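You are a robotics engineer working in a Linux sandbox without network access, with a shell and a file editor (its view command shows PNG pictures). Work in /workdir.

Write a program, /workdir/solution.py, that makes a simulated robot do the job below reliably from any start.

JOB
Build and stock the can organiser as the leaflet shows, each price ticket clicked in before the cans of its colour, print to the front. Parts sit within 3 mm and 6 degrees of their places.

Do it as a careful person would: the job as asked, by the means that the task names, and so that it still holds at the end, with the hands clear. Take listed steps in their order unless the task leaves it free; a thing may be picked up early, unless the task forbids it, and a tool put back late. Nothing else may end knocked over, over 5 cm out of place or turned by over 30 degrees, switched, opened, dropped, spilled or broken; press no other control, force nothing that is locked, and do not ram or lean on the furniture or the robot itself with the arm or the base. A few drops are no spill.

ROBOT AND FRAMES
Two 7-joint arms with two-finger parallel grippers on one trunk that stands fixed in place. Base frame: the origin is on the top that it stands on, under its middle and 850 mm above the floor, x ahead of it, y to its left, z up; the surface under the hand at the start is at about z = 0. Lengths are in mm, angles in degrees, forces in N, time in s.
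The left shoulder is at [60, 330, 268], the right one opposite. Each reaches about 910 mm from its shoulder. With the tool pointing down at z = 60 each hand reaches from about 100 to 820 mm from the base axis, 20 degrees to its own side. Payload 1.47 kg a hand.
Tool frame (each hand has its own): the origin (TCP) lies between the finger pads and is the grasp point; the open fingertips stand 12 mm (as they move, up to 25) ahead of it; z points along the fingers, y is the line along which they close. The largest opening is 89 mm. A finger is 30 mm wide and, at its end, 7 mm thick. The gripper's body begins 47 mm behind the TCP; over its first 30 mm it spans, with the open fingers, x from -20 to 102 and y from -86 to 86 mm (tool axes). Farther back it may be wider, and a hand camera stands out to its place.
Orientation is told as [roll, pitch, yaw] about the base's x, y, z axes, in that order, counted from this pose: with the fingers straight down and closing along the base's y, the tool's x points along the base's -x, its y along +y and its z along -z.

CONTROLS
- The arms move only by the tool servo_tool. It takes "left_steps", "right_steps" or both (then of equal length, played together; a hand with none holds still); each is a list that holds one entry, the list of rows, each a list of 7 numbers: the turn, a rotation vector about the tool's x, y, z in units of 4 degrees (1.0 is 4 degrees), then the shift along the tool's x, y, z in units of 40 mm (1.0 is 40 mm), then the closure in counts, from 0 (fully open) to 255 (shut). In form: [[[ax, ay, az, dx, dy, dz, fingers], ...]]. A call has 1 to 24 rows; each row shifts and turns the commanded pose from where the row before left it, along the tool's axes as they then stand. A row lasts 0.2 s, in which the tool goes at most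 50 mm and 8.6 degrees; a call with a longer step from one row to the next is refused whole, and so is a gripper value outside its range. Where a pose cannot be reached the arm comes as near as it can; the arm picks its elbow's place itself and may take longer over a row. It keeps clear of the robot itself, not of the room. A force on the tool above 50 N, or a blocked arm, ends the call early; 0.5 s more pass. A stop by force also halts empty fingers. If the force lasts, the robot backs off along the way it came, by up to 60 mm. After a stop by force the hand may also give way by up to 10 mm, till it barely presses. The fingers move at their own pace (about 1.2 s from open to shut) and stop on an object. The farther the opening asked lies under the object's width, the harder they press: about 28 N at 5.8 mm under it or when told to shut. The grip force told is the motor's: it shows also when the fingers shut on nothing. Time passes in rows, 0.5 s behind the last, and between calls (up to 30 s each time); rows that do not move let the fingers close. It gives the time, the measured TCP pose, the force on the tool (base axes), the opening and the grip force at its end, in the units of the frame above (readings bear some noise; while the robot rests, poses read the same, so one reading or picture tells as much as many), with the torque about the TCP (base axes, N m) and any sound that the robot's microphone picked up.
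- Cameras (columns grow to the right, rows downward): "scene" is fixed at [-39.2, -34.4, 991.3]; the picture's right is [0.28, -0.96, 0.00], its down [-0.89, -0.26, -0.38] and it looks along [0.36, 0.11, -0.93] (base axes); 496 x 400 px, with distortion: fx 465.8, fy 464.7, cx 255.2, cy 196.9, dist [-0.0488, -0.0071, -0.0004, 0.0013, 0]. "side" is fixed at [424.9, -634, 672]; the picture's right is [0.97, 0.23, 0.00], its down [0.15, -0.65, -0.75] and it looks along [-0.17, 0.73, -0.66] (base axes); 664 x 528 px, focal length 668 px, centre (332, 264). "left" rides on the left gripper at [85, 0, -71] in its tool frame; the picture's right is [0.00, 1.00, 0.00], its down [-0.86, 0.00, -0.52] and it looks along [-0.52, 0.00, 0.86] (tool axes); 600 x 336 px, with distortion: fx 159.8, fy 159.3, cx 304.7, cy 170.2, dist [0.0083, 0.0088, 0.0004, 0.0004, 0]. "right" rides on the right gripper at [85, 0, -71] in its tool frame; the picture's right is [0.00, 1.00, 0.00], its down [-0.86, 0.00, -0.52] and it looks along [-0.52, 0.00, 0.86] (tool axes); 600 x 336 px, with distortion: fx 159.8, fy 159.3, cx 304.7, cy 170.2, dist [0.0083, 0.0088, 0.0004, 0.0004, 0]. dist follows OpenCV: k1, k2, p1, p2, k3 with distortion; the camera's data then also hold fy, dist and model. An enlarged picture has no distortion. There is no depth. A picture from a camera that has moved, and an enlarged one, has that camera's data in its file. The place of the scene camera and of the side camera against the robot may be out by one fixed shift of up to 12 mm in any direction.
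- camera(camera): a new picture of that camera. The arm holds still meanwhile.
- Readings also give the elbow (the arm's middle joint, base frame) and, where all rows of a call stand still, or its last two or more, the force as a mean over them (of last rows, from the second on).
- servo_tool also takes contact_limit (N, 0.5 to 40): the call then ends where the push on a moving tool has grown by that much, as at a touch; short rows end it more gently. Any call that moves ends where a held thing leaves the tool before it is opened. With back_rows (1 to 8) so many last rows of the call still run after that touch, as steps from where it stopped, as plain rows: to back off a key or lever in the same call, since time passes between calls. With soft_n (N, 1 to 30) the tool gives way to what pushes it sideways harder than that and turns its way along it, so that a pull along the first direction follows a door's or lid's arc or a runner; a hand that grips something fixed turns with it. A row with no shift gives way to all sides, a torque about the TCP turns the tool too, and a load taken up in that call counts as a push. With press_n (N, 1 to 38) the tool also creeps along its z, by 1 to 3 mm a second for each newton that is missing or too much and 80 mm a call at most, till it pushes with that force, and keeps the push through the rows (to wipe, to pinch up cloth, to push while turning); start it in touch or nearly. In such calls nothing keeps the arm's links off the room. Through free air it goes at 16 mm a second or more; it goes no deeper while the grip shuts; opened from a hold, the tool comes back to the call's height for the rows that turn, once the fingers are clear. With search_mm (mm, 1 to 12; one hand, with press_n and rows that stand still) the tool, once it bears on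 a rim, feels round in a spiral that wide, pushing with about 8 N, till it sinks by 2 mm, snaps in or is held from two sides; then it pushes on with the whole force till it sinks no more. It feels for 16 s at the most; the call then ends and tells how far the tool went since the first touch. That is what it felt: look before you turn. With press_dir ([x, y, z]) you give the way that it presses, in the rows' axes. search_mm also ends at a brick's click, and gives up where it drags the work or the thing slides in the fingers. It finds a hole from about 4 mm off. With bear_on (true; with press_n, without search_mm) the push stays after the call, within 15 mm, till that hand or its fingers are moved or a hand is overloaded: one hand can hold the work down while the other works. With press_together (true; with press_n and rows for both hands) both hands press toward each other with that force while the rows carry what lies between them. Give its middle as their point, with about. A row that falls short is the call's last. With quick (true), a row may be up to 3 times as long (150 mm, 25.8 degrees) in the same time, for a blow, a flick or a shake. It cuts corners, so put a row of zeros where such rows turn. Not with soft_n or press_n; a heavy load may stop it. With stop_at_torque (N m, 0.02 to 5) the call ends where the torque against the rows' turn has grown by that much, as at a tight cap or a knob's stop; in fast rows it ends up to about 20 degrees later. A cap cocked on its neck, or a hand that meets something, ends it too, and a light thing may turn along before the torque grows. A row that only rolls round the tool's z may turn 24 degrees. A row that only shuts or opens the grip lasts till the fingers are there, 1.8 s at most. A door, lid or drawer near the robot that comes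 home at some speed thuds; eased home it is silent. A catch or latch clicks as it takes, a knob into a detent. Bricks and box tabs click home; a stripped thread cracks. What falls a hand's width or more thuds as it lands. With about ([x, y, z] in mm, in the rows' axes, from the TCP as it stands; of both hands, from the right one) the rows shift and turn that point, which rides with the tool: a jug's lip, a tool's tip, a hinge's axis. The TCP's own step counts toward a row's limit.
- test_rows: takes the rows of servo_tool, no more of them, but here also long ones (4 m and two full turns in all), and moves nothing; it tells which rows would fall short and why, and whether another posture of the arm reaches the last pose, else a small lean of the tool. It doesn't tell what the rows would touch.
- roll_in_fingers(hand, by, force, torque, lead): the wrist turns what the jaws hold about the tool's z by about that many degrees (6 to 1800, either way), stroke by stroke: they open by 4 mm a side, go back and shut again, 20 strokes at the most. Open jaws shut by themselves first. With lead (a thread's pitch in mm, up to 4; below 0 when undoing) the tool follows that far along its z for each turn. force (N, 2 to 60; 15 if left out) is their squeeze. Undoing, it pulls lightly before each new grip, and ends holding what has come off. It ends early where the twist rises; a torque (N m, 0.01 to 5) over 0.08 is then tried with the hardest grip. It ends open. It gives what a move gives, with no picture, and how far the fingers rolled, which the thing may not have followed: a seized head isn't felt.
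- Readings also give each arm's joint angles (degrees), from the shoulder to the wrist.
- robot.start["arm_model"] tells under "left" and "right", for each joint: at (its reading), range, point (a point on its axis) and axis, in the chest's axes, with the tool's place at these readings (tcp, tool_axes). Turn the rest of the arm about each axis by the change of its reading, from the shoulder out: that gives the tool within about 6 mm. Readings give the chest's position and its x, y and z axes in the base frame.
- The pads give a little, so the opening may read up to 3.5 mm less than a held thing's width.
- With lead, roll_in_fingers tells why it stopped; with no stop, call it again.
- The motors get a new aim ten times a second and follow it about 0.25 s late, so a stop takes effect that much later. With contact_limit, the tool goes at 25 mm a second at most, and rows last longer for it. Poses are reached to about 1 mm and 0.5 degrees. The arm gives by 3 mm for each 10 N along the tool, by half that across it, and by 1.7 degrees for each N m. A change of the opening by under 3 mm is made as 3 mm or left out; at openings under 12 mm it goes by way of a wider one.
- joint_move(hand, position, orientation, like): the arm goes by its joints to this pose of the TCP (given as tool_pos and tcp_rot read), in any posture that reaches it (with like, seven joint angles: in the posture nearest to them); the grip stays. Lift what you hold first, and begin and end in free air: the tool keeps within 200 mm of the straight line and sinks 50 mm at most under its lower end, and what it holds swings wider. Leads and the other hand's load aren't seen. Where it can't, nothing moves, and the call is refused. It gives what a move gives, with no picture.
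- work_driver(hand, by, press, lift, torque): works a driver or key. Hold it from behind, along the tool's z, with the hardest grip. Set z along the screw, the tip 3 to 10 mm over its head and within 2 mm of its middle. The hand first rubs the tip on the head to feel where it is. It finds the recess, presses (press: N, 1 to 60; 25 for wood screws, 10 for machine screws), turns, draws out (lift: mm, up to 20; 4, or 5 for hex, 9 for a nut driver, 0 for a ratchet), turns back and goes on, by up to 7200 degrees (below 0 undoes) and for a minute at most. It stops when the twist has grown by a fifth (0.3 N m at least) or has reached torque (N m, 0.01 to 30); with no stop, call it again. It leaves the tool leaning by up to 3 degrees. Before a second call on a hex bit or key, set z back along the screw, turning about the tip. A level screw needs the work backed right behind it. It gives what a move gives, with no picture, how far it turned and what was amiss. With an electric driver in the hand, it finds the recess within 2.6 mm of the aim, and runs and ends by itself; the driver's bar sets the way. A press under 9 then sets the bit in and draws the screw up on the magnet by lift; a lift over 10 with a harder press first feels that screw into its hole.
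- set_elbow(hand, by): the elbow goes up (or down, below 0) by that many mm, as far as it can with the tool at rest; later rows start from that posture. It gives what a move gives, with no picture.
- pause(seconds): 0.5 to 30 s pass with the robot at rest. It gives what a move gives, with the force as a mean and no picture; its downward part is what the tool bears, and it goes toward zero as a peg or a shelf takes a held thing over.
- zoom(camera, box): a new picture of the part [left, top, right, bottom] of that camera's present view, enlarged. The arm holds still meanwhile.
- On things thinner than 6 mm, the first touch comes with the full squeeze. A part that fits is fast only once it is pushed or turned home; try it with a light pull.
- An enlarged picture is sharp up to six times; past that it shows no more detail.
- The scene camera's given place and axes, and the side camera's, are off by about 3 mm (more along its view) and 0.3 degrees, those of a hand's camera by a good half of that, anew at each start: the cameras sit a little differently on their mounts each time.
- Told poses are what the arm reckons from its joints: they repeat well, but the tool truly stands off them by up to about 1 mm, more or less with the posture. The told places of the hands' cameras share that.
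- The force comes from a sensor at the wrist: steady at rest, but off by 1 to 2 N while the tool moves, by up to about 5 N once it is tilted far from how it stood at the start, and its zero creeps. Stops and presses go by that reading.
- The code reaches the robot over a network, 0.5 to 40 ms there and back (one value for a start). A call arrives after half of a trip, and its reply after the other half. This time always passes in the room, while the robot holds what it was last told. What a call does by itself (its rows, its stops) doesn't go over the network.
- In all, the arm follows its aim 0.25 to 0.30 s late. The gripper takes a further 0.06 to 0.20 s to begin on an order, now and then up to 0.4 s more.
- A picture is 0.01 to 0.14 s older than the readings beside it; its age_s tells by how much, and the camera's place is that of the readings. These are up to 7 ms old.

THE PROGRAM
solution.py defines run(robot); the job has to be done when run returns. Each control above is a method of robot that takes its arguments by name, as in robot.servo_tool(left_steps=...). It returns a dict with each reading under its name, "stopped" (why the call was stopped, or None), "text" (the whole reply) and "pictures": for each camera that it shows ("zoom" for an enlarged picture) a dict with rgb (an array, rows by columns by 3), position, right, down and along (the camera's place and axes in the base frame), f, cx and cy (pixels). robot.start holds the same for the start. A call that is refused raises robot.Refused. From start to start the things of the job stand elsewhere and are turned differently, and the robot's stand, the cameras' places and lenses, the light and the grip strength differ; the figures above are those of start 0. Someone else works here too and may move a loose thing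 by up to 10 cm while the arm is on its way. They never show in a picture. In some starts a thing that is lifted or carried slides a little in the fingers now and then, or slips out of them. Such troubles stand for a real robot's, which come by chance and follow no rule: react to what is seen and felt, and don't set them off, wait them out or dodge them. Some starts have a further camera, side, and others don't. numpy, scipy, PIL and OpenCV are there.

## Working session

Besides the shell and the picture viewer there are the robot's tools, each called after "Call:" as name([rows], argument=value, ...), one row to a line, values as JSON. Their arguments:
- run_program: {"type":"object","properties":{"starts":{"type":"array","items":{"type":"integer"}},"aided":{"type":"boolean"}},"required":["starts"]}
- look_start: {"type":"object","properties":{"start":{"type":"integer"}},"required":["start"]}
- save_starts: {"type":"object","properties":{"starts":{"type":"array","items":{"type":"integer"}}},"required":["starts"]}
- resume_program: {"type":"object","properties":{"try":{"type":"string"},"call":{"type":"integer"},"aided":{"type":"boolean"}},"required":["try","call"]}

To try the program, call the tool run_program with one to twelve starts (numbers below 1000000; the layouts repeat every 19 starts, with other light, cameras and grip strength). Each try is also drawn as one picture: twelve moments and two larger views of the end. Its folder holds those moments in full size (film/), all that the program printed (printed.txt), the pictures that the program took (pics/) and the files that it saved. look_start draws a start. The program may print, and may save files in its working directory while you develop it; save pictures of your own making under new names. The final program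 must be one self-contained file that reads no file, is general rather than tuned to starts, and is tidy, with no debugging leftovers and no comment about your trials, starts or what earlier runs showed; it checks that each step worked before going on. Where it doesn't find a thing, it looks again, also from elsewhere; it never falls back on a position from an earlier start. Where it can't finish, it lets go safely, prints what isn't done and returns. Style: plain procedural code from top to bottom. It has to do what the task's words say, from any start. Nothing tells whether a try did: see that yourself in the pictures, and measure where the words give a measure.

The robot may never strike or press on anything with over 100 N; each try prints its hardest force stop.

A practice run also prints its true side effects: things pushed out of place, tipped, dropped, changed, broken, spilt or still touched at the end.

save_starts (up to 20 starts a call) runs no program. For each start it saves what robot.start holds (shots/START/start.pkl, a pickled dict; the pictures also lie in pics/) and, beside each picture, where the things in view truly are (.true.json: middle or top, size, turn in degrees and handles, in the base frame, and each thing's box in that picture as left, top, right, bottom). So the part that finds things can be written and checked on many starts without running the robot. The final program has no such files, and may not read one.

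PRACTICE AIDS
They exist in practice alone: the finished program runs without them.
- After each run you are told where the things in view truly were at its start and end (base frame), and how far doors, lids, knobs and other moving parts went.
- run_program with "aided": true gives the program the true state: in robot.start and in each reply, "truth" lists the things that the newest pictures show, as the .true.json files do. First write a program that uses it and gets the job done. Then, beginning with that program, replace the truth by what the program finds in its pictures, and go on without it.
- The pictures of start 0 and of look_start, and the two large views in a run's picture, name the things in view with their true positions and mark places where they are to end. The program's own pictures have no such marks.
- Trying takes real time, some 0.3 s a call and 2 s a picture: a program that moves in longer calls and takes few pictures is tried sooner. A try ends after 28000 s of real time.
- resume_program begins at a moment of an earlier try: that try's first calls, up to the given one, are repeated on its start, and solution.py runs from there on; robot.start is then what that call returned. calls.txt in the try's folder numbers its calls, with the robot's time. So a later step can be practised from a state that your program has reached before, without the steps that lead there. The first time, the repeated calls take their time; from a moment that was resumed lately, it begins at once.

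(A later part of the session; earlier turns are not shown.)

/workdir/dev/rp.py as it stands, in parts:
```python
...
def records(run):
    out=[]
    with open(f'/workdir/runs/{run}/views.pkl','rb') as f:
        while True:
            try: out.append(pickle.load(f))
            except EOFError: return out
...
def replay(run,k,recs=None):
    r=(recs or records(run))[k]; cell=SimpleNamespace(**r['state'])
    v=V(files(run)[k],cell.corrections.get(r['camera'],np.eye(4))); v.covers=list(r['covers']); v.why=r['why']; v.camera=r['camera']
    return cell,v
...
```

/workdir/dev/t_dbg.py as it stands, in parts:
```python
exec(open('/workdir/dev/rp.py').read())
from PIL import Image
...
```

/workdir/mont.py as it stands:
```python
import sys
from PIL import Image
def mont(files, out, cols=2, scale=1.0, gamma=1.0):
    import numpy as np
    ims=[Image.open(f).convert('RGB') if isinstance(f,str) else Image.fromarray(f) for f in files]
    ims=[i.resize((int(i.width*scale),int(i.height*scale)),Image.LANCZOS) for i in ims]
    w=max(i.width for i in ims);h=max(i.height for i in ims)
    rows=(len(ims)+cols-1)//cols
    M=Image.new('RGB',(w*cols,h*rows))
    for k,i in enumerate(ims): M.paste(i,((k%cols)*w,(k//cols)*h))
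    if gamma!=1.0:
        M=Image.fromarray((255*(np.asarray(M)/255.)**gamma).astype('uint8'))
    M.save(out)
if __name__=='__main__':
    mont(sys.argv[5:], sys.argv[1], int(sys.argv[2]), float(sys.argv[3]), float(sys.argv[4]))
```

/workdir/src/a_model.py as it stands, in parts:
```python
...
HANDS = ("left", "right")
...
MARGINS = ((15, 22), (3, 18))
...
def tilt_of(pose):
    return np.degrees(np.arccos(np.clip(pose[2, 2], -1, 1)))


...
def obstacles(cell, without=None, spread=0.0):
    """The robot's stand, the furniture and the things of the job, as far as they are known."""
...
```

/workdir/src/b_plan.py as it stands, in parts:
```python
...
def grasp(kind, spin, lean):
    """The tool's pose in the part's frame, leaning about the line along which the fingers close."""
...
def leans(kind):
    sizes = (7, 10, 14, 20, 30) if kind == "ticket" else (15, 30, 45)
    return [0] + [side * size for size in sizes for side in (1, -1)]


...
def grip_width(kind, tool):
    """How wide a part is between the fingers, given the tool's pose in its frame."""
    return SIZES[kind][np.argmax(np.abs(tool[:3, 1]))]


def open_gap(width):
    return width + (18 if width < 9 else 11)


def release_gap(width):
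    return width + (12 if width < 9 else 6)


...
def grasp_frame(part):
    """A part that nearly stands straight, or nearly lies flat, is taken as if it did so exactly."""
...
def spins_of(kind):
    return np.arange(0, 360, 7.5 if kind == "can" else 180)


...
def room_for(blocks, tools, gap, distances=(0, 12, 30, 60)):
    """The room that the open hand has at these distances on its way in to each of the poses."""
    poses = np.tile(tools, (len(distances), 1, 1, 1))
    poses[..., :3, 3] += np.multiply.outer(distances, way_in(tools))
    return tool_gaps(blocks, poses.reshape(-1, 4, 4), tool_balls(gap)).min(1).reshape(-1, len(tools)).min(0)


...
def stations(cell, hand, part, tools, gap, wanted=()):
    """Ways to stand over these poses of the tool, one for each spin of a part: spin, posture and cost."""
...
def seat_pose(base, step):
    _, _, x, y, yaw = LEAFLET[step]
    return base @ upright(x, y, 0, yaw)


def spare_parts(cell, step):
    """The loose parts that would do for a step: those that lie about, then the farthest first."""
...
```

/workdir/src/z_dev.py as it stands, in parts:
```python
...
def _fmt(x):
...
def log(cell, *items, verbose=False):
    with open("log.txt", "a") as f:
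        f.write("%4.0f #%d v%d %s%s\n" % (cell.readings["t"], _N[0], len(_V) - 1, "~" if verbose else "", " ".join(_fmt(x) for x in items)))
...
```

View /workdir/runs/028_start107/film.png

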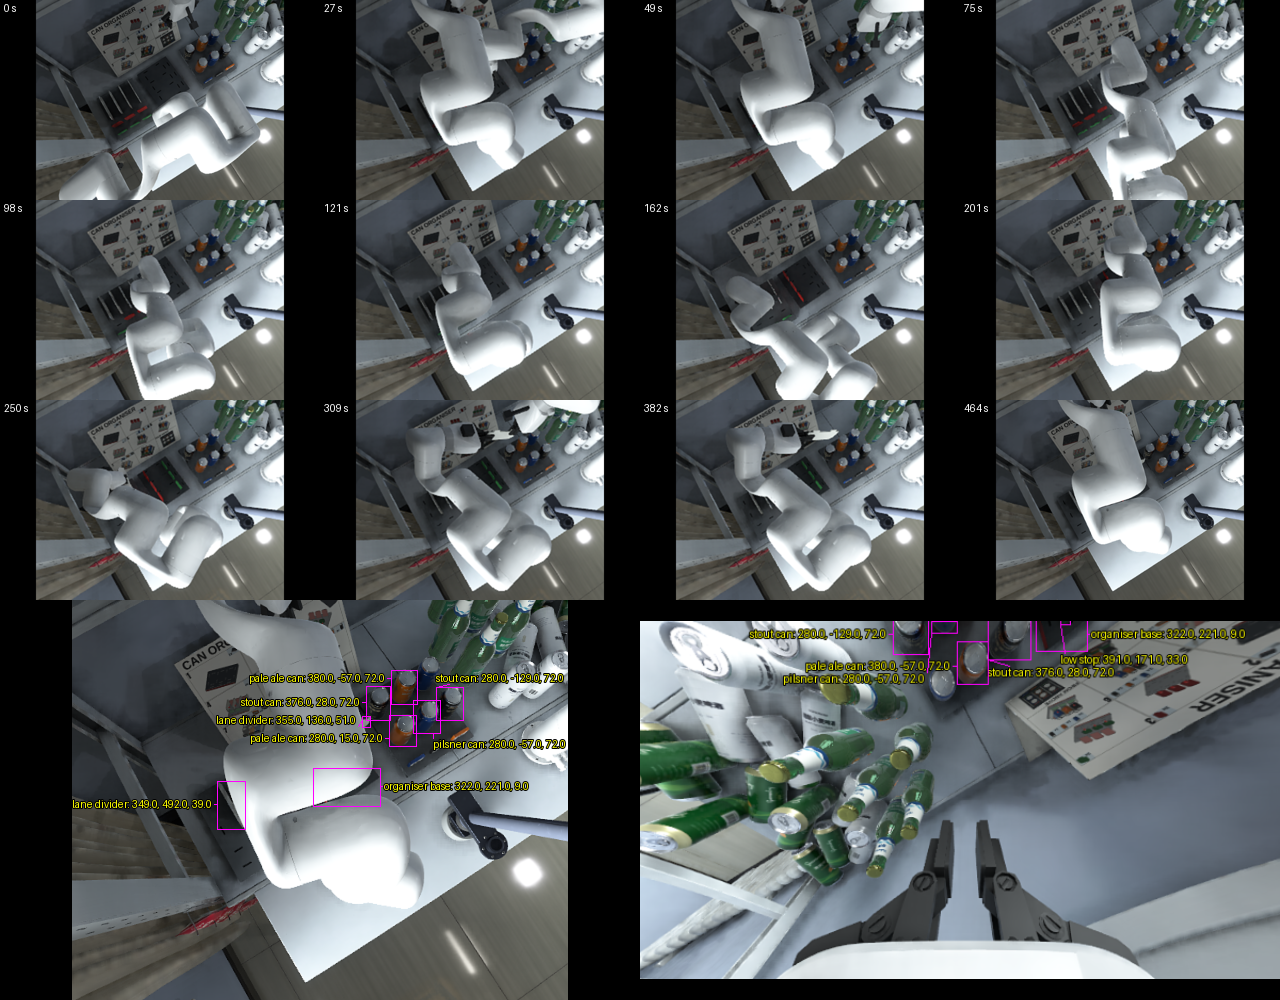

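```bash
cd /workdir && grep -v '~' runs/028_start107/log.txt | sed -n '1,/^.* 6 divider/p' | cut -c1-200 | tail -50; cat dev/rp.py; cat dev/t_plan.py
```

```text
  45 #39 v12   confirm can None <338.4 -43.9 16.0|3.0> 0.16 None (-0.00 0.01 0.66 119)
  46 #41 v13   confirm can None <378.6 -55.8 16.0|0.0> 0.43 orange (0.17 0.38 0.65 129)
  48 #43 v14   confirm ticket orange <199.3 -120.2 16.0|-89.9> 0.48 orange (0.38 0.95)
  49 #45 v15   confirm ticket orange <199.3 -134.3 16.0|-89.6> 0.54 orange (0.38 0.76)
  50 #47 v16   confirm ticket blue <199.1 15.5 16.0|-89.9> 0.73 blue (-0.29 0.59)
  52 #49 v17   confirm ticket black <199.5 -58.4 16.0|-90.1> 0.54 black (0.01 0.51)
  53 #51 v18   confirm ticket black <199.0 87.5 16.0|-89.9> 0.00 black (0.00 1.2)
  54 #53 v19   confirm ticket black <207.9 -130.0 16.0|-87.2> 0.42 black (0.01 0.43)
  60 #58 v21   confirm ticket orange <199.0 -128.3 16.0|-90.1> 1.0 orange (0.35 0.66)
  61 #60 v22   confirm ticket black <199.0 -56.3 16.0|-90.0> 0.75 black (0.01 0.35)
  70 #66 v23 calibration view left <323.8 220.9 18.0|92.9> 0.94
  75 #69 v24 calibration view left <323.3 222.8 18.0|93.0> 0.90
  75 #69 v24 correction (0.81 0.03 -1.8) 0.15
  75 #69 v24 0 tall stop red left lean 0 cost 4.2 None
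  82 #74 v25   seen <244.1 537.7 16.0|-90.2> 1.0 (0.23 0.28) 0.19 
  92 #82 v26   load 
  96 #84 v26   down -0.30 0 (-0.50 0.00 0.80) ()
 100 #88 v27   seen <319.3 284.3 18.0|-177.2> 1.0 (0.46 0.25) 0.22 
 100 #88 v27   check <-0.4 0.2 0.0|179.9> 0.41 0.22
 100 #88 v27 1 tall stop red left lean 0 cost 4.7 None
 104 #92 v28   seen <244.2 465.7 16.0|-90.4> 1.0 (0.19 0.05) 0.05 
 115 #100 v29   load 
 120 #102 v29   down -0.10 0 (-0.60 0.10 1.2) ()
 124 #106 v30   seen <385.3 288.1 18.0|-177.1> 0.95 (0.25 0.78) 0.78 
 124 #106 v30   check <-0.2 0.2 0.0|-180.0> 0.38 0.78
 124 #106 v30 2 tall stop red left lean 0 cost 10.7 None
 130 #111 v31   seen <245.0 393.8 16.0|-90.1> 1.0 (0.18 0.13) 0.02 
 140 #118 v32   load 
 145 #120 v32   down -0.10 0 (-0.10 -0.30 1.5) ()
 148 #124 v33   seen <254.5 280.2 18.0|-177.1> 1.0 (0.41 0.41) 0.41 
 148 #124 v33   check <0.1 0.4 0.0|179.9> 0.17 0.41
 148 #124 v33 3 low stop green left lean 0 cost 4.5 None
 154 #129 v34   seen <198.8 537.8 16.0|-90.4> 1.0 (0.22 0.15) 0.13 
 166 #138 v35   load 
 171 #140 v35   down -0.40 0 (0.60 -0.40 0.90) ()
 175 #144 v36   seen <391.8 171.7 18.0|-177.2> 1.0 (0.50 0.29) 0.23 
 175 #144 v36   check <0.1 0.5 0.0|179.8> 0.42 0.23
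 175 #144 v36 4 low stop green left lean 15 cost 7.5 None
 181 #149 v37   seen <198.8 465.4 16.0|-90.3> 1.0 (0.08 0.08) 0.07 
 193 #157 v38   load 
 198 #159 v38   down -0.20 0 (0.60 -1.0 0.50) ()
 202 #163 v39   seen <325.7 167.7 18.0|-177.3> 1.0 (0.69 0.36) 0.12 
 202 #163 v39   check <-0.2 0.7 0.0|179.7> 0.65 0.12
 202 #163 v39 5 low stop green left lean 30 cost 11.7 None
 207 #168 v40   seen <198.7 393.5 16.0|-90.3> 1.0 (0.19 0.34) 0.34 
 218 #176 v41   load 
 223 #178 v41   down 0.10 0 (-0.10 0.10 1.0) ()
 227 #182 v42   seen <260.1 163.5 18.0|-177.2> 1.0 (0.36 0.34) 0.00 
 227 #182 v42   check <-0.3 0.2 0.0|179.7> 0.36 0.00
 227 #182 v42 6 divider white left lean (fallen 0.00 0 4 27.5 80) cost 12.1 None
import sys,json,glob,pickle,time,os
import numpy as np
sys.path.insert(0,'/workdir')
exec(''.join(open(f).read() for f in sorted(glob.glob('/workdir/src/[a-e]_*.py'))))
_d=open('/workdir/src/z_dev.py').read()
exec(_d[:_d.index('def log(')]+_d[_d.index('def heard('):_d.index('_N = [0]')])
QUIET=[False]
def log(cell,*items,verbose=False):
    if not QUIET[0]: print(' '.join(_fmt(x) for x in items))
from dev.u import load,SH
from mont import mont
np.set_printoptions(suppress=True,precision=2,linewidth=200)
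def files(run): return sorted(glob.glob(f'/workdir/runs/{run}/pics/*_zoom.png'),key=lambda f:int(os.path.basename(f).split('_')[0]))
def records(run):
    out=[]
    with open(f'/workdir/runs/{run}/views.pkl','rb') as f:
        while True:
            try: out.append(pickle.load(f))
            except EOFError: return out
def V(f,corr=np.eye(4)):
    p=load(f); v=as_view(p,corr); v.rgb=p['rgb']; v.calibrated=not np.allclose(corr,np.eye(4)); return v
def replay(run,k,recs=None):
    r=(recs or records(run))[k]; cell=SimpleNamespace(**r['state'])
    v=V(files(run)[k],cell.corrections.get(r['camera'],np.eye(4))); v.covers=list(r['covers']); v.why=r['why']; v.camera=r['camera']
    return cell,v
def draw(view,items,zoom=1,gamma=.7):
    im=cv2.resize((255*(view.rgb/255.)**gamma).astype('u1'),None,fx=zoom,fy=zoom,interpolation=cv2.INTER_CUBIC)
    for pts,col in items:
        for u,v in project(view,pts):
            if abs(u)<5000 and abs(v)<5000: cv2.circle(im,(int(((u+.5)*zoom-.5)*16),int(((v+.5)*zoom-.5)*16)),12,col,-1,cv2.LINE_AA,4)
    return im
def outline(view,part): return transform(part.pose,part_edges(view,part.pose,part.kind,part.colour)[:,:3])
def things(cell):
    t=cell.readings.get('truth') or []
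    return t['things'] if isinstance(t,dict) else t
def recal(run,R):
    out={}
    for h in HANDS:
        ks=[k for k,r in enumerate(R) if r['why']=='calibrate' and r['camera']==h][-2:]
        cv=[replay(run,k,R) for k in ks]; cell=cv[-1][0]
        pose,_=fit_base(cell,cv[-1][1],cell.base,(9,3,1.2))
        out[h]=camera_correction([v for _,v in cv],upright(*pose[:2,3],18,yaw_of(pose)),empty_slots(cell))
    return out
def replay2(run,k,R,corr):
    cell,v=replay(run,k,R)
    if v.camera in corr: v.pose=v.pose@inverse(cell.corrections.get(v.camera,np.eye(4)))@corr[v.camera]
    return cell,v
import os,sys,pickle,json,glob,time
import numpy as np
exec(open('/workdir/src/a_model.py').read()+open('/workdir/src/b_plan.py').read())
sys.path.insert(0,'/workdir')
from dev.u import SH
def joints_of(cell,h): return cell.q[h]
def reading(cell,h,k): return cell.gap[h]
def log(cell,*a,**k): print('    ',*[round(x,1) if isinstance(x,float) else x for x in a],end=';')
def truth(s):
    T={}
    for f in sorted(glob.glob(f'/workdir/shots/{s}/pics/*true.json')):
        for t in json.load(open(f))['things']: T[(t['name'],tuple(t['centre']))]=t
    return list(T.values())
KIND={'lane divider':('divider','white'),'low stop':('low stop','green'),'tall stop':('tall stop','red'),'stout can':('can','black'),'pale ale can':('can','orange'),'pilsner can':('can','blue')}
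def make(s):
    d=pickle.load(open(f'/workdir/shots/{s}/start.pkl','rb'))
    cell=SimpleNamespace(q={h:np.array(d[h+'_joint angles']) for h in HANDS},gap={h:88.7 for h in HANDS},held={h:None for h in HANDS},parts=[],active='left',failed={h:[] for h in HANDS},vacated=[])
    for t in truth(s):
        if t['name']=='organiser base': cell.base=upright(*t['centre'][:2],18,t['yaw']+90)
        else:
            k,c=KIND[t['name']]; cell.parts.append(SimpleNamespace(kind=k,colour=c,pose=upright(*t['centre'][:2],16,t['yaw'] if k!='can' else 0),done=False,step=None))
    dx,dy=SH[s]
    if sum(p.kind=='can' for p in cell.parts)<6: cell.parts.append(SimpleNamespace(kind='can',colour='blue',pose=upright(380+dx,-279+dy,16),done=False,step=None))
    for c,y in (('blue',-135),('black',-207),('orange',-279)): cell.parts.append(SimpleNamespace(kind='ticket',colour=c,pose=upright(200+dx,y+dy,16,-90),done=False,step=None))
    dv=[p for p in cell.parts if p.kind=='divider']
    cell.rack=upright(*np.mean([p.pose[:2,3] for p in dv],0),16,yaw_of(dv[0].pose))@shift(-47)
    cell.anchor=np.array([*cell.rack[:2,3],0]); cell.margins=MARGINS[0]
    return cell
def go(cell,h,q,tag):
    t=time.time(); r=route(cell,h,cell.q[h],q)
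    if r is None: print('   NO ROUTE',tag,h,np.round(cell.q[h]),np.round(q))
    T=sum(np.abs(a-b).max()/45+.5 for a,b in zip([cell.q[h]]+(r or [q]),r or [q]))
    cell.q[h]=q
    return '%s:%d/%.1fs'%(tag,len(r or []),T)
if __name__=='__main__':
  for s in map(int,sys.argv[1:]):
    cell=make(s); t0=time.time()
    cell.rest={h:rest_posture(cell,h) for h in HANDS}
    print('layout',s,'rack',np.round(cell.rack[:2,3]-SH[s]),round(yaw_of(cell.rack)),'base',np.round(cell.base[:2,3]),round(yaw_of(cell.base)))
    go(cell,'right',cell.rest['right'],'park'),go(cell,'left',cell.rest['left'],'park')
    t=time.time()
    dx=best_slide(cell)
    print('  slide',dx,'%.1f'%(time.time()-t)); cell.base=shift(dx)@cell.base
    step=0
    while step<len(LEAFLET):
        kind,col=LEAFLET[step][:2]; seat=seat_pose(cell.base,step); t=time.time()
        pl=plan_step(cell,step)
        if cell.margins!=MARGINS[0]: print('  tight',kind,col)
        if pl is None:
            part=spare_parts(cell,step)[0]; print('  FAIL',kind,col,np.round(part.pose[:2,3]),np.round(seat[:2,3])); part.pose=seat; part.step=step; step+=1; continue
        t=time.time()-t; h=pl.hand; txt=''; part=pl.part
        if h!=cell.active: txt+=go(cell,cell.active,cell.rest[cell.active],'park'); cell.active=h
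        width=grip_width(kind,pl.grasp); cell.gap[h]=open_gap(width)
        txt+=' '+go(cell,h,pl.posture,'pick')
        cell.held[h]=held_part(part,pl.grasp); cell.gap[h]=width
        d=plan_delivery(cell,h,cell.held[h],seat if pl.stopover is None else pl.stopover)
        if d is None: print('  NO DELIVERY',kind,col)
        elif d.spin%180: txt+=' SPIN%d'%d.spin
        txt+=' '+go(cell,h,d.posture if d else pl.put,'put')
        if (pl.cost>24 or abs(pl.lean)>30 or pl.stopover is not None or kind=='ticket' and os.environ.get('T')): print('  %-9s %-6s %-5s lean %3d spin %4d cost %.1f'%(kind,col,h,pl.lean,pl.spin,pl.cost),txt,'%.1f'%t,'STOPOVER' if pl.stopover is not None else '')
        cell.held[h]=None; cell.vacated.append((kind,part.pose))
        if pl.stopover is not None: part.pose=pl.stopover
        else: part.pose=seat; part.step=step; step+=1
```

```bash
cd /workdir && cat > dev/t_a.py <<'EOF'
exec(open('/workdir/dev/rp.py').read())
run=sys.argv[1]; step=int(sys.argv[2])
R=records(run); cell,v=replay(run,len(R)-1 if len(sys.argv)<4 else int(sys.argv[3]),R)
print('base',_fmt(cell.base),'anchor',cell.anchor,'failed',cell.failed, cell.margins)
for p in cell.parts: print(p.kind,p.colour,p.step,_fmt(p.pose),round(tilt_of(p.pose),1))
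seat=seat_pose(cell.base,step)
for cell.margins in MARGINS:
  for part in spare_parts(cell,step):
    print('part',_fmt(part.pose),'seat',_fmt(seat))
    for lean in leans(part.kind):
        grasps=np.array([grasp(part.kind,spin,lean) for spin in spins_of(part.kind)])
        w=grip_width(part.kind,grasps[0])
        r=room_for(obstacles(cell,part),seat@grasps,release_gap(w)); r2=room_for(obstacles(cell,part),grasp_frame(part)@grasps,open_gap(w))
        print(' lean',lean,'put room',r.max().round(1),spins_of(part.kind)[r>1.5],'pick room',r2.max().round(1),[ (len(stations(cell,h,part,seat@grasps,release_gap(w))),len(stations(cell,h,part,grasp_frame(part)@grasps,open_gap(w)))) for h in HANDS])
EOF
python3 dev/t_a.py 028_start111 14
```

```text
base <265.0 245.2 18.0|88.5> anchor [305.72 503.34   0.  ] failed {'left': [], 'right': []} (15, 22)
tall stop red 2 <200.8 308.7 18.0|178.8> 1.0
tall stop red 1 <332.7 305.4 18.0|178.6> 0.2
tall stop red 0 <267.3 307.1 18.0|178.5> 0.1
low stop green 5 <198.3 193.2 18.0|178.6> 0.1
low stop green 4 <264.0 191.5 18.0|178.6> 0.1
low stop green 3 <330.3 189.5 18.0|178.6> 0.0
divider white 8 <232.3 254.4 18.0|88.6> 0.1
divider white 7 <298.1 252.4 18.0|-91.3> 0.1
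divider white 6 <364.4 250.3 18.0|-91.4> 0.1
can blue None <280.4 -7.1 16.0|51.0> 0.0
can black 12 <199.2 278.7 18.0|-90.1> 0.0
can black None <380.3 64.7 16.0|-25.0> 0.0
can blue 11 <332.1 274.2 18.0|88.0> 0.0
can orange 10 <266.0 276.3 18.0|90.0> 0.0
ticket orange None <200.8 -79.8 16.0|-90.2> 0.0
ticket blue None <200.4 64.5 16.0|-89.7> 0.0
ticket black None <200.9 -7.8 16.0|-89.9> 0.0
divider white 9 <165.9 255.9 18.0|88.8> 0.1
can orange 13 <264.4 221.6 18.0|88.5> 0.0
part <280.4 -7.1 16.0|51.0> seat <330.4 219.8 18.0|88.5>
 lean 0 put room 1.9 [ 30. 150. 210. 330.] pick room 60.0 [(107, 262), (80, 246)]
 lean 15 put room 0.9 [] pick room 60.0 [(0, 261), (0, 257)]
 lean -15 put room 0.9 [] pick room 60.0 [(0, 255), (0, 252)]
 lean 30 put room 0.6 [] pick room 60.0 [(0, 246), (0, 190)]
 lean -30 put room 0.6 [] pick room 60.0 [(0, 221), (0, 184)]
 lean 45 put room 0.8 [] pick room 60.0 [(0, 177), (0, 147)]
 lean -45 put room -1.2 [] pick room 60.0 [(0, 148), (0, 137)]
part <280.4 -7.1 16.0|51.0> seat <330.4 219.8 18.0|88.5>
 lean 0 put room 1.9 [ 30. 150. 210. 330.] pick room 60.0 [(107, 237), (84, 219)]
 lean 15 put room 0.9 [] pick room 60.0 [(0, 269), (0, 264)]
 lean -15 put room 0.9 [] pick room 60.0 [(0, 232), (0, 231)]
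 lean 30 put room 0.6 [] pick room 60.0 [(0, 248), (0, 207)]
 lean -30 put room 0.6 [] pick room 60.0 [(0, 200), (0, 180)]
 lean 45 put room 0.8 [] pick room 60.0 [(0, 210), (0, 169)]
 lean -45 put room -1.2 [] pick room 60.0 [(0, 173), (0, 147)]
```

```bash
cd /workdir && python3 dev/t_a.py 028_start107 6 42 | head -50
```

```text
base <323.4 220.8 18.0|93.1> anchor [299.73 465.29   0.  ] failed {'left': [], 'right': []} (15, 22)
tall stop red 2 <254.2 279.5 18.0|-177.0> 0.4
tall stop red 1 <385.7 286.5 18.0|-176.9> 0.8
tall stop red 0 <319.6 282.9 18.0|-177.0> 0.2
low stop green 5 <260.4 163.3 18.0|-176.9> 0.0
low stop green 4 <326.1 167.6 18.0|-177.2> 0.1
low stop green 3 <392.2 171.0 18.0|-177.1> 0.2
divider white None <348.8 380.6 16.0|-0.4> 0.0
divider white None <349.2 436.6 16.0|-0.4> 0.0
divider white None <349.5 492.6 16.0|-0.4> 0.0
divider white None <349.9 548.6 16.0|-0.4> 0.0
can blue None <279.1 -55.8 16.0|50.0> 0.0
can black None <279.3 -127.6 16.0|2.0> 0.0
can orange None <279.1 16.2 16.0|26.0> 0.0
can black None <371.9 30.5 16.0|-71.0> 0.0
can blue None <379.2 -128.0 16.0|26.0> 0.0
can orange None <378.6 -55.8 16.0|0.0> 0.0
ticket blue None <199.1 15.5 16.0|-89.9> 0.0
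ticket orange None <199.0 -128.3 16.0|-90.1> 0.0
ticket black None <199.0 -56.3 16.0|-90.0> 0.0
part <349.9 548.6 16.0|-0.4> seat <421.8 234.2 18.0|93.1>
 lean 0 put room -17.9 [] pick room 23.1 [(0, 48), (0, 0)]
 lean 15 put room -17.1 [] pick room 22.1 [(0, 49), (0, 0)]
 lean -15 put room -17.1 [] pick room 22.1 [(0, 49), (0, 0)]
 lean 30 put room -16.4 [] pick room 18.3 [(0, 39), (0, 0)]
 lean -30 put room -16.4 [] pick room 18.3 [(0, 39), (0, 0)]
 lean 45 put room -15.8 [] pick room 12.0 [(0, 24), (0, 0)]
 lean -45 put room -15.8 [] pick room 12.0 [(0, 24), (0, 0)]
part <349.5 492.6 16.0|-0.4> seat <421.8 234.2 18.0|93.1>
 lean 0 put room -17.9 [] pick room 23.1 [(0, 52), (0, 0)]
 lean 15 put room -17.1 [] pick room 22.1 [(0, 44), (0, 0)]
 lean -15 put room -17.1 [] pick room 22.1 [(0, 21), (0, 0)]
 lean 30 put room -16.4 [] pick room 18.3 [(0, 30), (0, 0)]
 lean -30 put room -16.4 [] pick room 18.3 [(0, 11), (0, 0)]
 lean 45 put room -15.8 [] pick room 12.0 [(0, 0), (0, 0)]
 lean -45 put room -15.8 [] pick room 12.0 [(0, 0), (0, 0)]
part <349.2 436.6 16.0|-0.4> seat <421.8 234.2 18.0|93.1>
 lean 0 put room -17.9 [] pick room 23.1 [(0, 22), (0, 0)]
 lean 15 put room -17.1 [] pick room 22.1 [(0, 39), (0, 0)]
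 lean -15 put room -17.1 [] pick room 22.1 [(0, 16), (0, 0)]
 lean 30 put room -16.4 [] pick room 18.3 [(0, 2), (0, 0)]
 lean -30 put room -16.4 [] pick room 18.3 [(0, 1), (0, 0)]
 lean 45 put room -15.8 [] pick room 12.0 [(0, 0), (0, 0)]
 lean -45 put room -15.8 [] pick room 12.0 [(0, 0), (0, 0)]
part <348.8 380.6 16.0|-0.4> seat <421.8 234.2 18.0|93.1>
 lean 0 put room -17.9 [] pick room 23.1 [(0, 20), (0, 0)]
 lean 15 put room -17.1 [] pick room 22.1 [(0, 33), (0, 0)]
 lean -15 put room -17.1 [] pick room 22.1 [(0, 12), (0, 0)]
 lean 30 put room -16.4 [] pick room 18.3 [(0, 0), (0, 0)]
 lean -30 put room -16.4 [] pick room 18.3 [(0, 0), (0, 0)]
```

```bash
cd /workdir && cat dev/acc.py | head -50; python3 dev/acc.py 028; grep -A22 '^#396 ' runs/028_start111/replies.txt | cut -c1-250 | grep -E 'gap|stop|#|force'; grep -A22 '^#376 ' runs/028_start108/replies.txt | cut -c1-250 | grep -E 'gap|stop|#|pos'
```

```text
exec(open('/workdir/dev/rp.py').read())
import re
ALL=[]
for d in sorted([d for a in sys.argv[1].split(',') for d in glob.glob(f'/workdir/runs/{a}_*')],key=lambda d:int(d.split('start')[1])):
    R=records(os.path.basename(d)); W={}; H={}; base=None
    for k,r in enumerate(R):
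        T=things(SimpleNamespace(**r['state']))
        for t in T:
            if 'base' in t['name']: base=upright(*t['centre'][:2],18,t['yaw']+90)
        if base is None: continue
        for step,(kind,col,x,y,yaw) in enumerate(LEAFLET):
            for t in T:
                if kind.split()[-1] in t['name']:
                    e=transform(inverse(base),[t['centre']])[0]-(x,y,(SIZES[kind][2]-(0 if kind=='can' else 10))/2)
                    if np.linalg.norm(e)<12: W[step]=(t['centre'][:2],t.get('tilt',0)); H.setdefault(step,t['centre'][:2])
    if 10 not in W: continue
    P=[s for s in range(10) if s in W and W[s][1]==0]
    f=lambda p:np.r_[np.concatenate([transform(upright(p[0],p[1],0,p[2]),[(*LEAFLET[s][2:4],0)])[0,:2]-W[s][0] for s in P]),p[:2]-base[:2,3]]
    p=least_squares(f,[*base[:2,3],yaw_of(base)]).x; B=upright(p[0],p[1],18,p[2])
    chk={}; step=None
    for l in open(d+'/log.txt'):
        m=re.match(r' *\d+ #\d+ v\d+ (\d+) \w.* (left|right) lean (\S+)',l)
        if m: step=int(m.group(1)); hand=m.group(2); lean=m.group(3)
        m=re.search(r'v(\d+) +check <(\S+) (\S+) ',l)
        if m:
            b=R[int(m.group(1))]['state']['base']; st=R[int(m.group(1))]['state']
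            eb=(inverse(B)@b@shift(*LEAFLET[step][2:4]))[:2,3]-LEAFLET[step][2:4]
            c=np.array([float(m.group(2)),float(m.group(3))])
            T=st['aim'][hand]; chk[step]=(c,eb,hand,lean,yaw_of(inverse(B)@T@DOWN))
    o=[]
    for s in range(10,16):
        if s in W and s in chk:
            e=transform(inverse(B),[(*W[s][0],0)])[0,:2]-LEAFLET[s][2:4]; c,eb,hand,lean,ty=chk[s]
            e0=transform(inverse(B),[(*H[s],0)])[0,:2]-LEAFLET[s][2:4]
            ALL.append([*e,*c,*eb,*(e-e0)])
            o.append('%d%s%s@%d true(%.1f %.1f) chk(%.1f %.1f) base(%.1f %.1f)'%(s,hand[0],'' if lean=='0' else lean,ty,*e,*c,*eb))
    print(d[-7:],' | '.join(o) if len(sys.argv)>2 else ' '.join('%.1f'%np.hypot(*a[:2]) for a in ALL[-len(o):]))
A=np.array(ALL); print('mean',A.mean(0)); print('std ',A.std(0)); print('resid',(A[:,:2]-A[:,2:4]-A[:,4:6]).mean(0),(A[:,:2]-A[:,2:4]-A[:,4:6]).std(0)); print(np.sort(np.hypot(A[:,0],A[:,1]))[-12:])
mean nan
std  nan
#396 servo_tool {'left_steps': [[[1.1268631946287775e-32, 7.917984916782072e-32, -1.1701096249810013e-16, 0.0, 0.0, -0.1166666666666668, 255], [1.1268631946287775e-32, 7.917984916782072e-32, -1.1701096249810013e-16, 6.449095656317838e-34, -9.17815405
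left_contact_force: [0.9, -0.7, -0.2]
left_finger_gap: 15.7
left_finger_force: 1.9
right_contact_force: [-0.8, 0.2, -0.1]
right_finger_gap: 16.0
right_finger_force: 0.0
stopped in row 7 (left hand): the held thing left the tool; the commanded pose is now the measured one
#397 joint_move {'hand': 'left', 'position': [264.31602763908785, 222.15672958356643, 260.1999999999998], 'orientation': [-3.81666561775622e-14, -1.2722218725854067e-14, -88.4749081865335], 'like': [22.928688387169274, -51.40481031290196, 3.529862791
#376 joint_move {'hand': 'left', 'position': [322.86123218952144, 110.26759467101112, 266.0050304398189], 'orientation': [0.1457301255354427, -0.616151132965464, 39.62474595983844], 'like': [39.52199591455436, -26.147199397496408, 0.6596881924011084,
left_tool_pos: [321.6, 102.5, 266.8]
left_finger_gap: 22.1
right_tool_pos: [477.7, -545.7, 396.3]
right_finger_gap: 88.8
chest position: [0.2, 0.0, 268.1]
stopped (left hand): the held thing left the tool; the commanded pose is now the measured one
#377 joint_move {'hand': 'left', 'position': [322.90386665608975, 217.7108443572047, 260.19999999999993], 'orientation': [1.90833280887811e-14, 1.2722218725854067e-14, 66.34498386259048], 'like': [42.58751571052869, -39.93700425693464, -15.3632471924/workdir/dev/acc.py:38: RuntimeWarning: Mean of empty slice.
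  A=np.array(ALL); print('mean',A.mean(0)); print('std ',A.std(0)); print('resid',(A[:,:2]-A[:,2:4]-A[:,4:6]).mean(0),(A[:,:2]-A[:,2:4]-A[:,4:6]).std(0)); print(np.sort(np.hypot(A[:,0],A[:,1]))[-12:])
numpy/_core/_methods.py:144: RuntimeWarning: invalid value encountered in scalar divide
  ret = ret.dtype.type(ret / rcount)
numpy/_core/_methods.py:222: RuntimeWarning: Degrees of freedom <= 0 for slice
  ret = _var(a, axis=axis, dtype=dtype, out=out, ddof=ddof,
numpy/_core/_methods.py:180: RuntimeWarning: invalid value encountered in divide
  arrmean = um.true_divide(arrmean, div, out=arrmean,
numpy/_core/_methods.py:214: RuntimeWarning: invalid value encountered in scalar divide
  ret = ret.dtype.type(ret / rcount)
Traceback (most recent call last):
  File "/workdir/dev/acc.py", line 38, in <module>
    A=np.array(ALL); print('mean',A.mean(0)); print('std ',A.std(0)); print('resid',(A[:,:2]-A[:,2:4]-A[:,4:6]).mean(0),(A[:,:2]-A[:,2:4]-A[:,4:6]).std(0)); print(np.sort(np.hypot(A[:,0],A[:,1]))[-12:])
                                                                                     ~^^^^^^
IndexError: too many indices for array: array is 1-dimensional, but 2 were indexed
```

```bash
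cd /workdir && ls runs/028_start100 runs/028_start100/film | head -40; cat runs/028_start100/printed.txt | head
```

```text
runs/028_start100:
calls.txt
film
film.png
log.txt
pics
printed.txt
replies.txt
solution.py
views.pkl

runs/028_start100/film:
00_0s.png
01_35s.png
02_59s.png
03_94s.png
04_133s.png
05_187s.png
06_232s.png
07_322s.png
08_442s.png
09_577s.png
10_642s.png
11_714s.png
The organiser is built and stocked.
```

```bash
cd /workdir && cat > dev/end.py <<'EOF'
# stdin lines: start | base x y yaw | 4 dividers, 3 low, 3 tall, 5 cans as x y pairs
import sys,numpy as np
from scipy.optimize import least_squares
P={'d':[(8,y) for y in(-99,-33,33,99)],'l':[(-54,y) for y in(-66,0,66)],'t':[(62,y) for y in(-66,0,66)],
   's':[(31.5,66),(-23.6,66)],'a':[(31.5,0),(-23.6,0)],'p':[(31.5,-66),(-23.6,-66)]}
K='ddddllltttssaap'
for line in sys.stdin:
    if not line.strip(): continue
    n,b,r=line.split('|'); b=np.array(b.split(),float); r=np.array(r.split(),float).reshape(-1,2)
    def err(p):
        c,s=np.cos(np.radians(p[2])),np.sin(np.radians(p[2])); q=(r-p[:2])@np.array([[c,-s],[s,c]])
        return np.array([min((x-np.array(t) for t in P[k]),key=np.linalg.norm) for x,k in zip(q,K)])
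    p=least_squares(lambda p:np.r_[err(p)[:7].ravel(),p[:2]-b[:2]],[b[0],b[1],b[2]+90]).x
    e=err(p); d=np.hypot(*e.T)
    print(n,'div/low max %.1f'%d[:7].max(),'tall',d[7:10].round(1),'cans',d[10:].round(1),e[10:].round(1).tolist())
EOF
python3 dev/end.py <<'EOF'
100|241 96 -84|259 -2 252 64 245 129 238 195 194 24 187 90 180 156 302 103 309 37 295 168 265 165 211 159 218 93 273 98 224 27
101|330 260 -94|331 160 336 226 340 292 345 358 271 198 276 264 281 330 392 255 387 189 397 321 366 323 311 327 307 261 361 257 301 195
102|316 103 -87|329 4 326 70 322 136 319 202 265 35 262 100 259 166 378 105 381 40 374 172 345 170 289 167 292 101 348 105 295 36
103|341 262 -91|346 163 348 228 349 294 351 360 286 197 287 263 289 329 403 260 402 194 405 326 375 327 319 329 318 262 373 260 316 196
105|317 208 -93|320 109 323 175 326 241 329 307 260 144 263 210 266 276 379 205 376 139 382 271 352 272 297 275 293 208 349 206 292 143
106|326 107 -93|328 7 333 73 337 139 341 205 269 44 272 110 276 176 388 103 384 37 393 169 362 170 308 174 303 107 358 104 299 42
108|254 233 8|351 254 286 245 220 237 155 227 327 188 261 179 196 171 246 295 311 303 181 286 184 255 192 199 258 209 251 263 323 218
109|334 101 -91|341 2 342 68 343 134 343 200 279 36 280 102 281 168 396 101 396 35 397 167 367 167 312 167 310 101 367 101 310 35
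110|357 263 -91|363 164 364 229 366 296 367 362 301 198 303 264 304 330 419 261 417 195 420 327 391 327 335 329 334 263 389 262 333 197
EOF
python3 - <<'EOF'
import glob
for d in sorted(glob.glob('/workdir/runs/028_*')):
    try: t=open(d+'/log.txt').read()
    except: continue
    print(d[-3:], [l.split('check')[1].strip() for l in t.splitlines() if ' check ' in l][-7:])
EOF
```

```text
100 div/low max 0.4 tall [0.8 0.5 0.3] cans [0.3 0.8 0.8 1.5 0.6] [[0.0, 0.3], [0.8, 0.1], [0.8, -0.3], [0.9, -1.2], [-0.2, -0.6]]
101 div/low max 0.6 tall [0.4 0.5 0.4] cans [0.4 0.4 0.8 0.6 0.9] [[-0.2, -0.4], [-0.2, -0.4], [0.6, -0.5], [-0.3, -0.6], [-0.6, -0.8]]
102 div/low max 0.8 tall [0.8 0.2 0.7] cans [0.8 0.6 0.8 0.9 0.7] [[0.8, -0.3], [-0.2, -0.6], [-0.4, -0.6], [0.6, 0.6], [-0.6, 0.3]]
103 div/low max 0.8 tall [0.2 0.8 0.5] cans [1.  0.8 0.7 1.  0.4] [[1.0, 0.2], [0.1, 0.8], [0.7, -0.2], [0.7, -0.8], [0.3, -0.2]]
105 div/low max 0.5 tall [0.5 0.5 0.6] cans [1.1 1.  1.1 1.1 1.7] [[1.0, -0.6], [1.0, 0.0], [-0.1, -1.1], [0.8, -0.7], [1.7, -0.1]]
106 div/low max 0.7 tall [0.4 0.3 0.7] cans [0.5 1.  1.1 0.7 0.3] [[0.0, -0.5], [1.0, 0.1], [0.2, -1.1], [0.1, -0.7], [0.2, -0.2]]
108 div/low max 0.7 tall [0.7 0.2 0.8] cans [0.5 1.7 0.9 1.5 0.4] [[-0.2, 0.5], [-1.7, 0.0], [-0.6, -0.7], [-1.2, -1.0], [-0.3, -0.3]]
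109 div/low max 0.5 tall [0.6 0.9 0.6] cans [0.6 0.8 0.7 1.4 0.6] [[0.5, 0.2], [0.6, -0.5], [-0.5, -0.5], [1.4, 0.3], [0.3, -0.5]]
110 div/low max 0.8 tall [0.6 0.8 0.6] cans [1.7 0.5 0.8 0.7 1.2] [[1.3, -1.2], [0.3, -0.4], [0.7, -0.4], [0.6, -0.2], [1.1, -0.4]]
100 ['<-0.5 -0.3 0.0|75.9> 0.64 0.00', '<0.6 0.2 0.0|-0.0> 0.67 0.00', '<-0.3 -0.0 0.0|-0.2> 0.32 0.27', '<-0.2 0.3 0.0|0.2> 0.27 0.27', '<-0.4 -0.2 0.0|-0.3> 0.52 0.65', '<0.0 -2.4 0.0|-1.0> 2.4 0.00', '<0.4 -0.5 0.0|-1.0> 0.71 0.00']
101 ['<-0.1 0.2 0.0|-173.1> 0.22 0.00', '<-0.6 1.0 0.0|3.9> 1.1 0.00', '<-0.5 0.2 0.0|-0.3> 0.47 0.35', '<-0.1 0.1 0.0|0.1> 0.06 0.21', '<-0.2 0.0 0.0|0.2> 0.18 0.17', '<0.9 -1.3 0.0|-5.0> 1.6 0.00', '<-0.6 -0.5 0.0|-4.0> 0.78 0.00']
102 ['<-0.0 -0.5 0.0|0.2> 0.50 0.00', '<0.3 -0.2 0.0|-0.7> 0.36 0.00', '<1.3 -0.2 0.0|-177.9> 1.3 0.00', '<0.2 -0.2 0.0|0.1> 0.33 0.22', '<0.3 0.1 0.0|-0.1> 0.35 0.21', '<0.2 0.1 0.0|0.1> 0.16 0.30', '<-0.6 -1.6 0.0|179.3> 1.7 0.00']
103 ['<0.3 -1.4 0.0|1.6> 1.4 0.00', '<-0.1 0.3 0.0|-177.4> 0.32 0.00', '<0.3 0.3 0.0|0.5> 0.42 0.00', '<0.2 0.4 0.0|-1.5> 0.45 0.00', '<-0.2 -0.3 0.0|-0.1> 0.30 0.01', '<-0.1 0.0 0.0|0.1> 0.15 0.11', '<-0.2 -0.1 0.0|0.1> 0.25 0.09']
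105 ['<-0.6 -0.5 0.0|0.5> 0.78 0.00', '<0.8 -0.3 0.0|72.6> 0.85 0.00', '<-1.6 1.1 0.0|6.6> 1.9 0.00', '<0.9 -0.4 0.0|6.6> 0.98 0.00', '<0.2 0.7 0.0|0.1> 0.69 0.19', '<-0.3 -0.0 0.0|-0.1> 0.28 0.16', '<-0.4 0.2 0.0|-0.1> 0.41 0.14']
106 ['<0.2 -0.1 0.0|1.5> 0.22 0.00', '<0.7 -0.1 0.0|1.5> 0.71 0.00', '<0.5 -0.1 0.0|0.5> 0.51 0.00', '<-0.4 0.0 0.0|0.2> 0.41 0.28', '<-0.1 0.2 0.0|0.2> 0.17 0.30', '<-0.2 0.1 0.0|0.2> 0.18 0.23', '<0.8 -0.1 0.0|2.5> 0.81 0.00']
107 ['<-0.4 0.2 0.0|179.9> 0.41 0.22', '<-0.2 0.2 0.0|-180.0> 0.38 0.78', '<0.1 0.4 0.0|179.9> 0.17 0.41', '<0.1 0.5 0.0|179.8> 0.42 0.23', '<-0.2 0.7 0.0|179.7> 0.65 0.12', '<-0.3 0.2 0.0|179.7> 0.36 0.00']
108 ['<0.3 -0.5 0.0|8.6> 0.64 0.00', '<-0.9 0.3 0.0|-178.5> 0.92 0.00', '<-0.2 0.3 0.0|0.2> 0.40 0.21', '<-0.4 -0.4 0.0|-0.1> 0.59 0.08', '<-0.1 0.3 0.0|-0.4> 0.13 0.61', '<-1.0 -1.5 0.0|2.7> 1.8 0.00', '<-0.0 -0.8 0.0|1.7> 0.81 0.00']
109 ['<0.4 -0.1 0.0|-1.6> 0.41 0.00', '<-0.6 -0.5 0.0|2.4> 0.78 0.00', '<0.3 0.0 0.0|-177.5> 0.30 0.00', '<0.9 -0.8 0.0|-179.7> 1.2 0.00', '<-0.4 0.1 0.0|0.2> 0.39 0.08', '<-0.4 0.1 0.0|0.1> 0.44 0.25', '<-0.5 0.2 0.0|-0.0> 0.47 0.30']
110 ['<0.2 -0.4 0.0|1.4> 0.45 0.00', '<-0.1 -0.2 0.0|0.0> 0.29 0.38', '<-0.0 0.0 0.0|-0.0> 0.09 0.33', '<-0.3 0.1 0.0|-0.3> 0.26 0.50', '<1.0 -1.2 0.0|1.4> 1.6 0.00', '<1.4 -1.9 0.0|-1.6> 2.4 0.00', '<-0.2 -0.1 0.0|-2.6> 0.22 0.00']
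111 ['<0.0 0.1 0.0|-179.8> 0.14 0.07', '<0.3 -0.1 0.0|0.1> 0.26 0.07', '<0.0 0.4 0.0|0.3> 0.29 0.13', '<-0.4 -0.1 0.0|1.5> 0.41 0.00', '<-0.7 -0.3 0.0|-0.5> 0.76 0.00', '<0.2 0.7 0.0|-178.5> 0.73 0.00', '<-0.7 -0.8 0.0|0.5> 1.1 0.00']
```

```bash
cd /workdir && ls runs/003_start0/pics/*zoom.png runs/002_start0/pics/*zoom.png runs/004_start0/pics/*zoom.png | head -40; cat mont.py
```

```text
runs/002_start0/pics/001_zoom.png
runs/002_start0/pics/002_zoom.png
runs/002_start0/pics/003_zoom.png
runs/002_start0/pics/004_zoom.png
runs/002_start0/pics/005_zoom.png
runs/002_start0/pics/006_zoom.png
runs/002_start0/pics/007_zoom.png
runs/002_start0/pics/008_zoom.png
runs/003_start0/pics/004_zoom.png
runs/003_start0/pics/005_zoom.png
runs/003_start0/pics/006_zoom.png
runs/003_start0/pics/007_zoom.png
runs/003_start0/pics/008_zoom.png
runs/003_start0/pics/013_zoom.png
runs/003_start0/pics/017_zoom.png
runs/003_start0/pics/019_zoom.png
runs/003_start0/pics/020_zoom.png
runs/003_start0/pics/022_zoom.png
runs/003_start0/pics/023_zoom.png
runs/004_start0/pics/007_zoom.png
runs/004_start0/pics/008_zoom.png
runs/004_start0/pics/013_zoom.png
runs/004_start0/pics/014_zoom.png
runs/004_start0/pics/018_zoom.png
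runs/004_start0/pics/019_zoom.png
runs/004_start0/pics/023_zoom.png
runs/004_start0/pics/024_zoom.png
runs/004_start0/pics/029_zoom.png
runs/004_start0/pics/030_zoom.png
import sys
from PIL import Image
def mont(files, out, cols=2, scale=1.0, gamma=1.0):
    import numpy as np
    ims=[Image.open(f).convert('RGB') if isinstance(f,str) else Image.fromarray(f) for f in files]
    ims=[i.resize((int(i.width*scale),int(i.height*scale)),Image.LANCZOS) for i in ims]
    w=max(i.width for i in ims);h=max(i.height for i in ims)
    rows=(len(ims)+cols-1)//cols
    M=Image.new('RGB',(w*cols,h*rows))
    for k,i in enumerate(ims): M.paste(i,((k%cols)*w,(k//cols)*h))
    if gamma!=1.0:
        M=Image.fromarray((255*(np.asarray(M)/255.)**gamma).astype('uint8'))
    M.save(out)
if __name__=='__main__':
    mont(sys.argv[5:], sys.argv[1], int(sys.argv[2]), float(sys.argv[3]), float(sys.argv[4]))
```

```bash
cd /workdir && python3 mont.py v/a.png 3 0.8 0.7 runs/003_start0/pics/00[45678]_zoom.png runs/003_start0/pics/013_zoom.png; ls runs/009_start12/pics runs/010_start4/pics | head -40; ls pics
```

```text
runs/009_start12/pics:
000_left.json
000_left.png
000_right.json
000_right.png
000_scene.json
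000_scene.png
000_side.json
000_side.png
002_zoom.json
002_zoom.png
003_zoom.json
003_zoom.png
004_zoom.json
004_zoom.png
006_zoom.json
006_zoom.png

runs/010_start4/pics:
000_left.json
000_left.png
000_right.json
000_right.png
000_scene.json
000_scene.png
000_side.json
000_side.png
008_scene.json
008_scene.png
009_side.json
009_side.png
```

View /workdir/v/a.png

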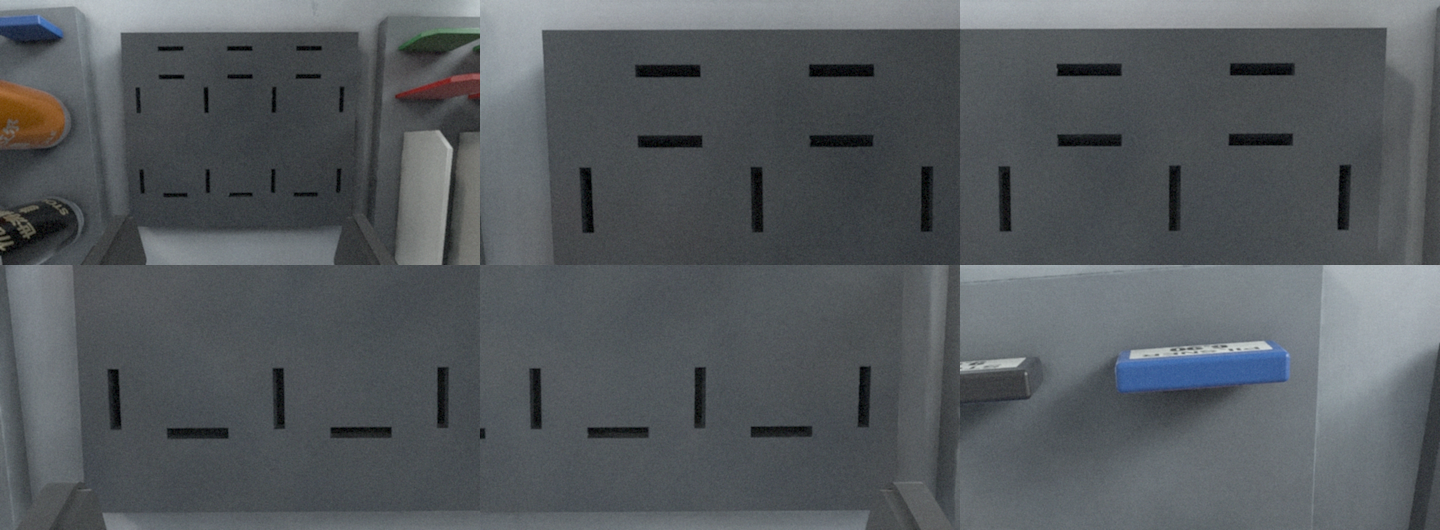

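```bash
cd /workdir && python3 mont.py v/a.png 3 0.85 0.8 runs/002_start0/pics/00[1-6]_zoom.png; python3 mont.py v/b.png 4 0.62 0.7 $(for k in 0 1 2 3 4 5 6 7 8 9 10 11 12 13 14 15 16 17 18; do ls shots/$k/pics/*_scene.png | head -1; done)
```

```text
(no output)
```

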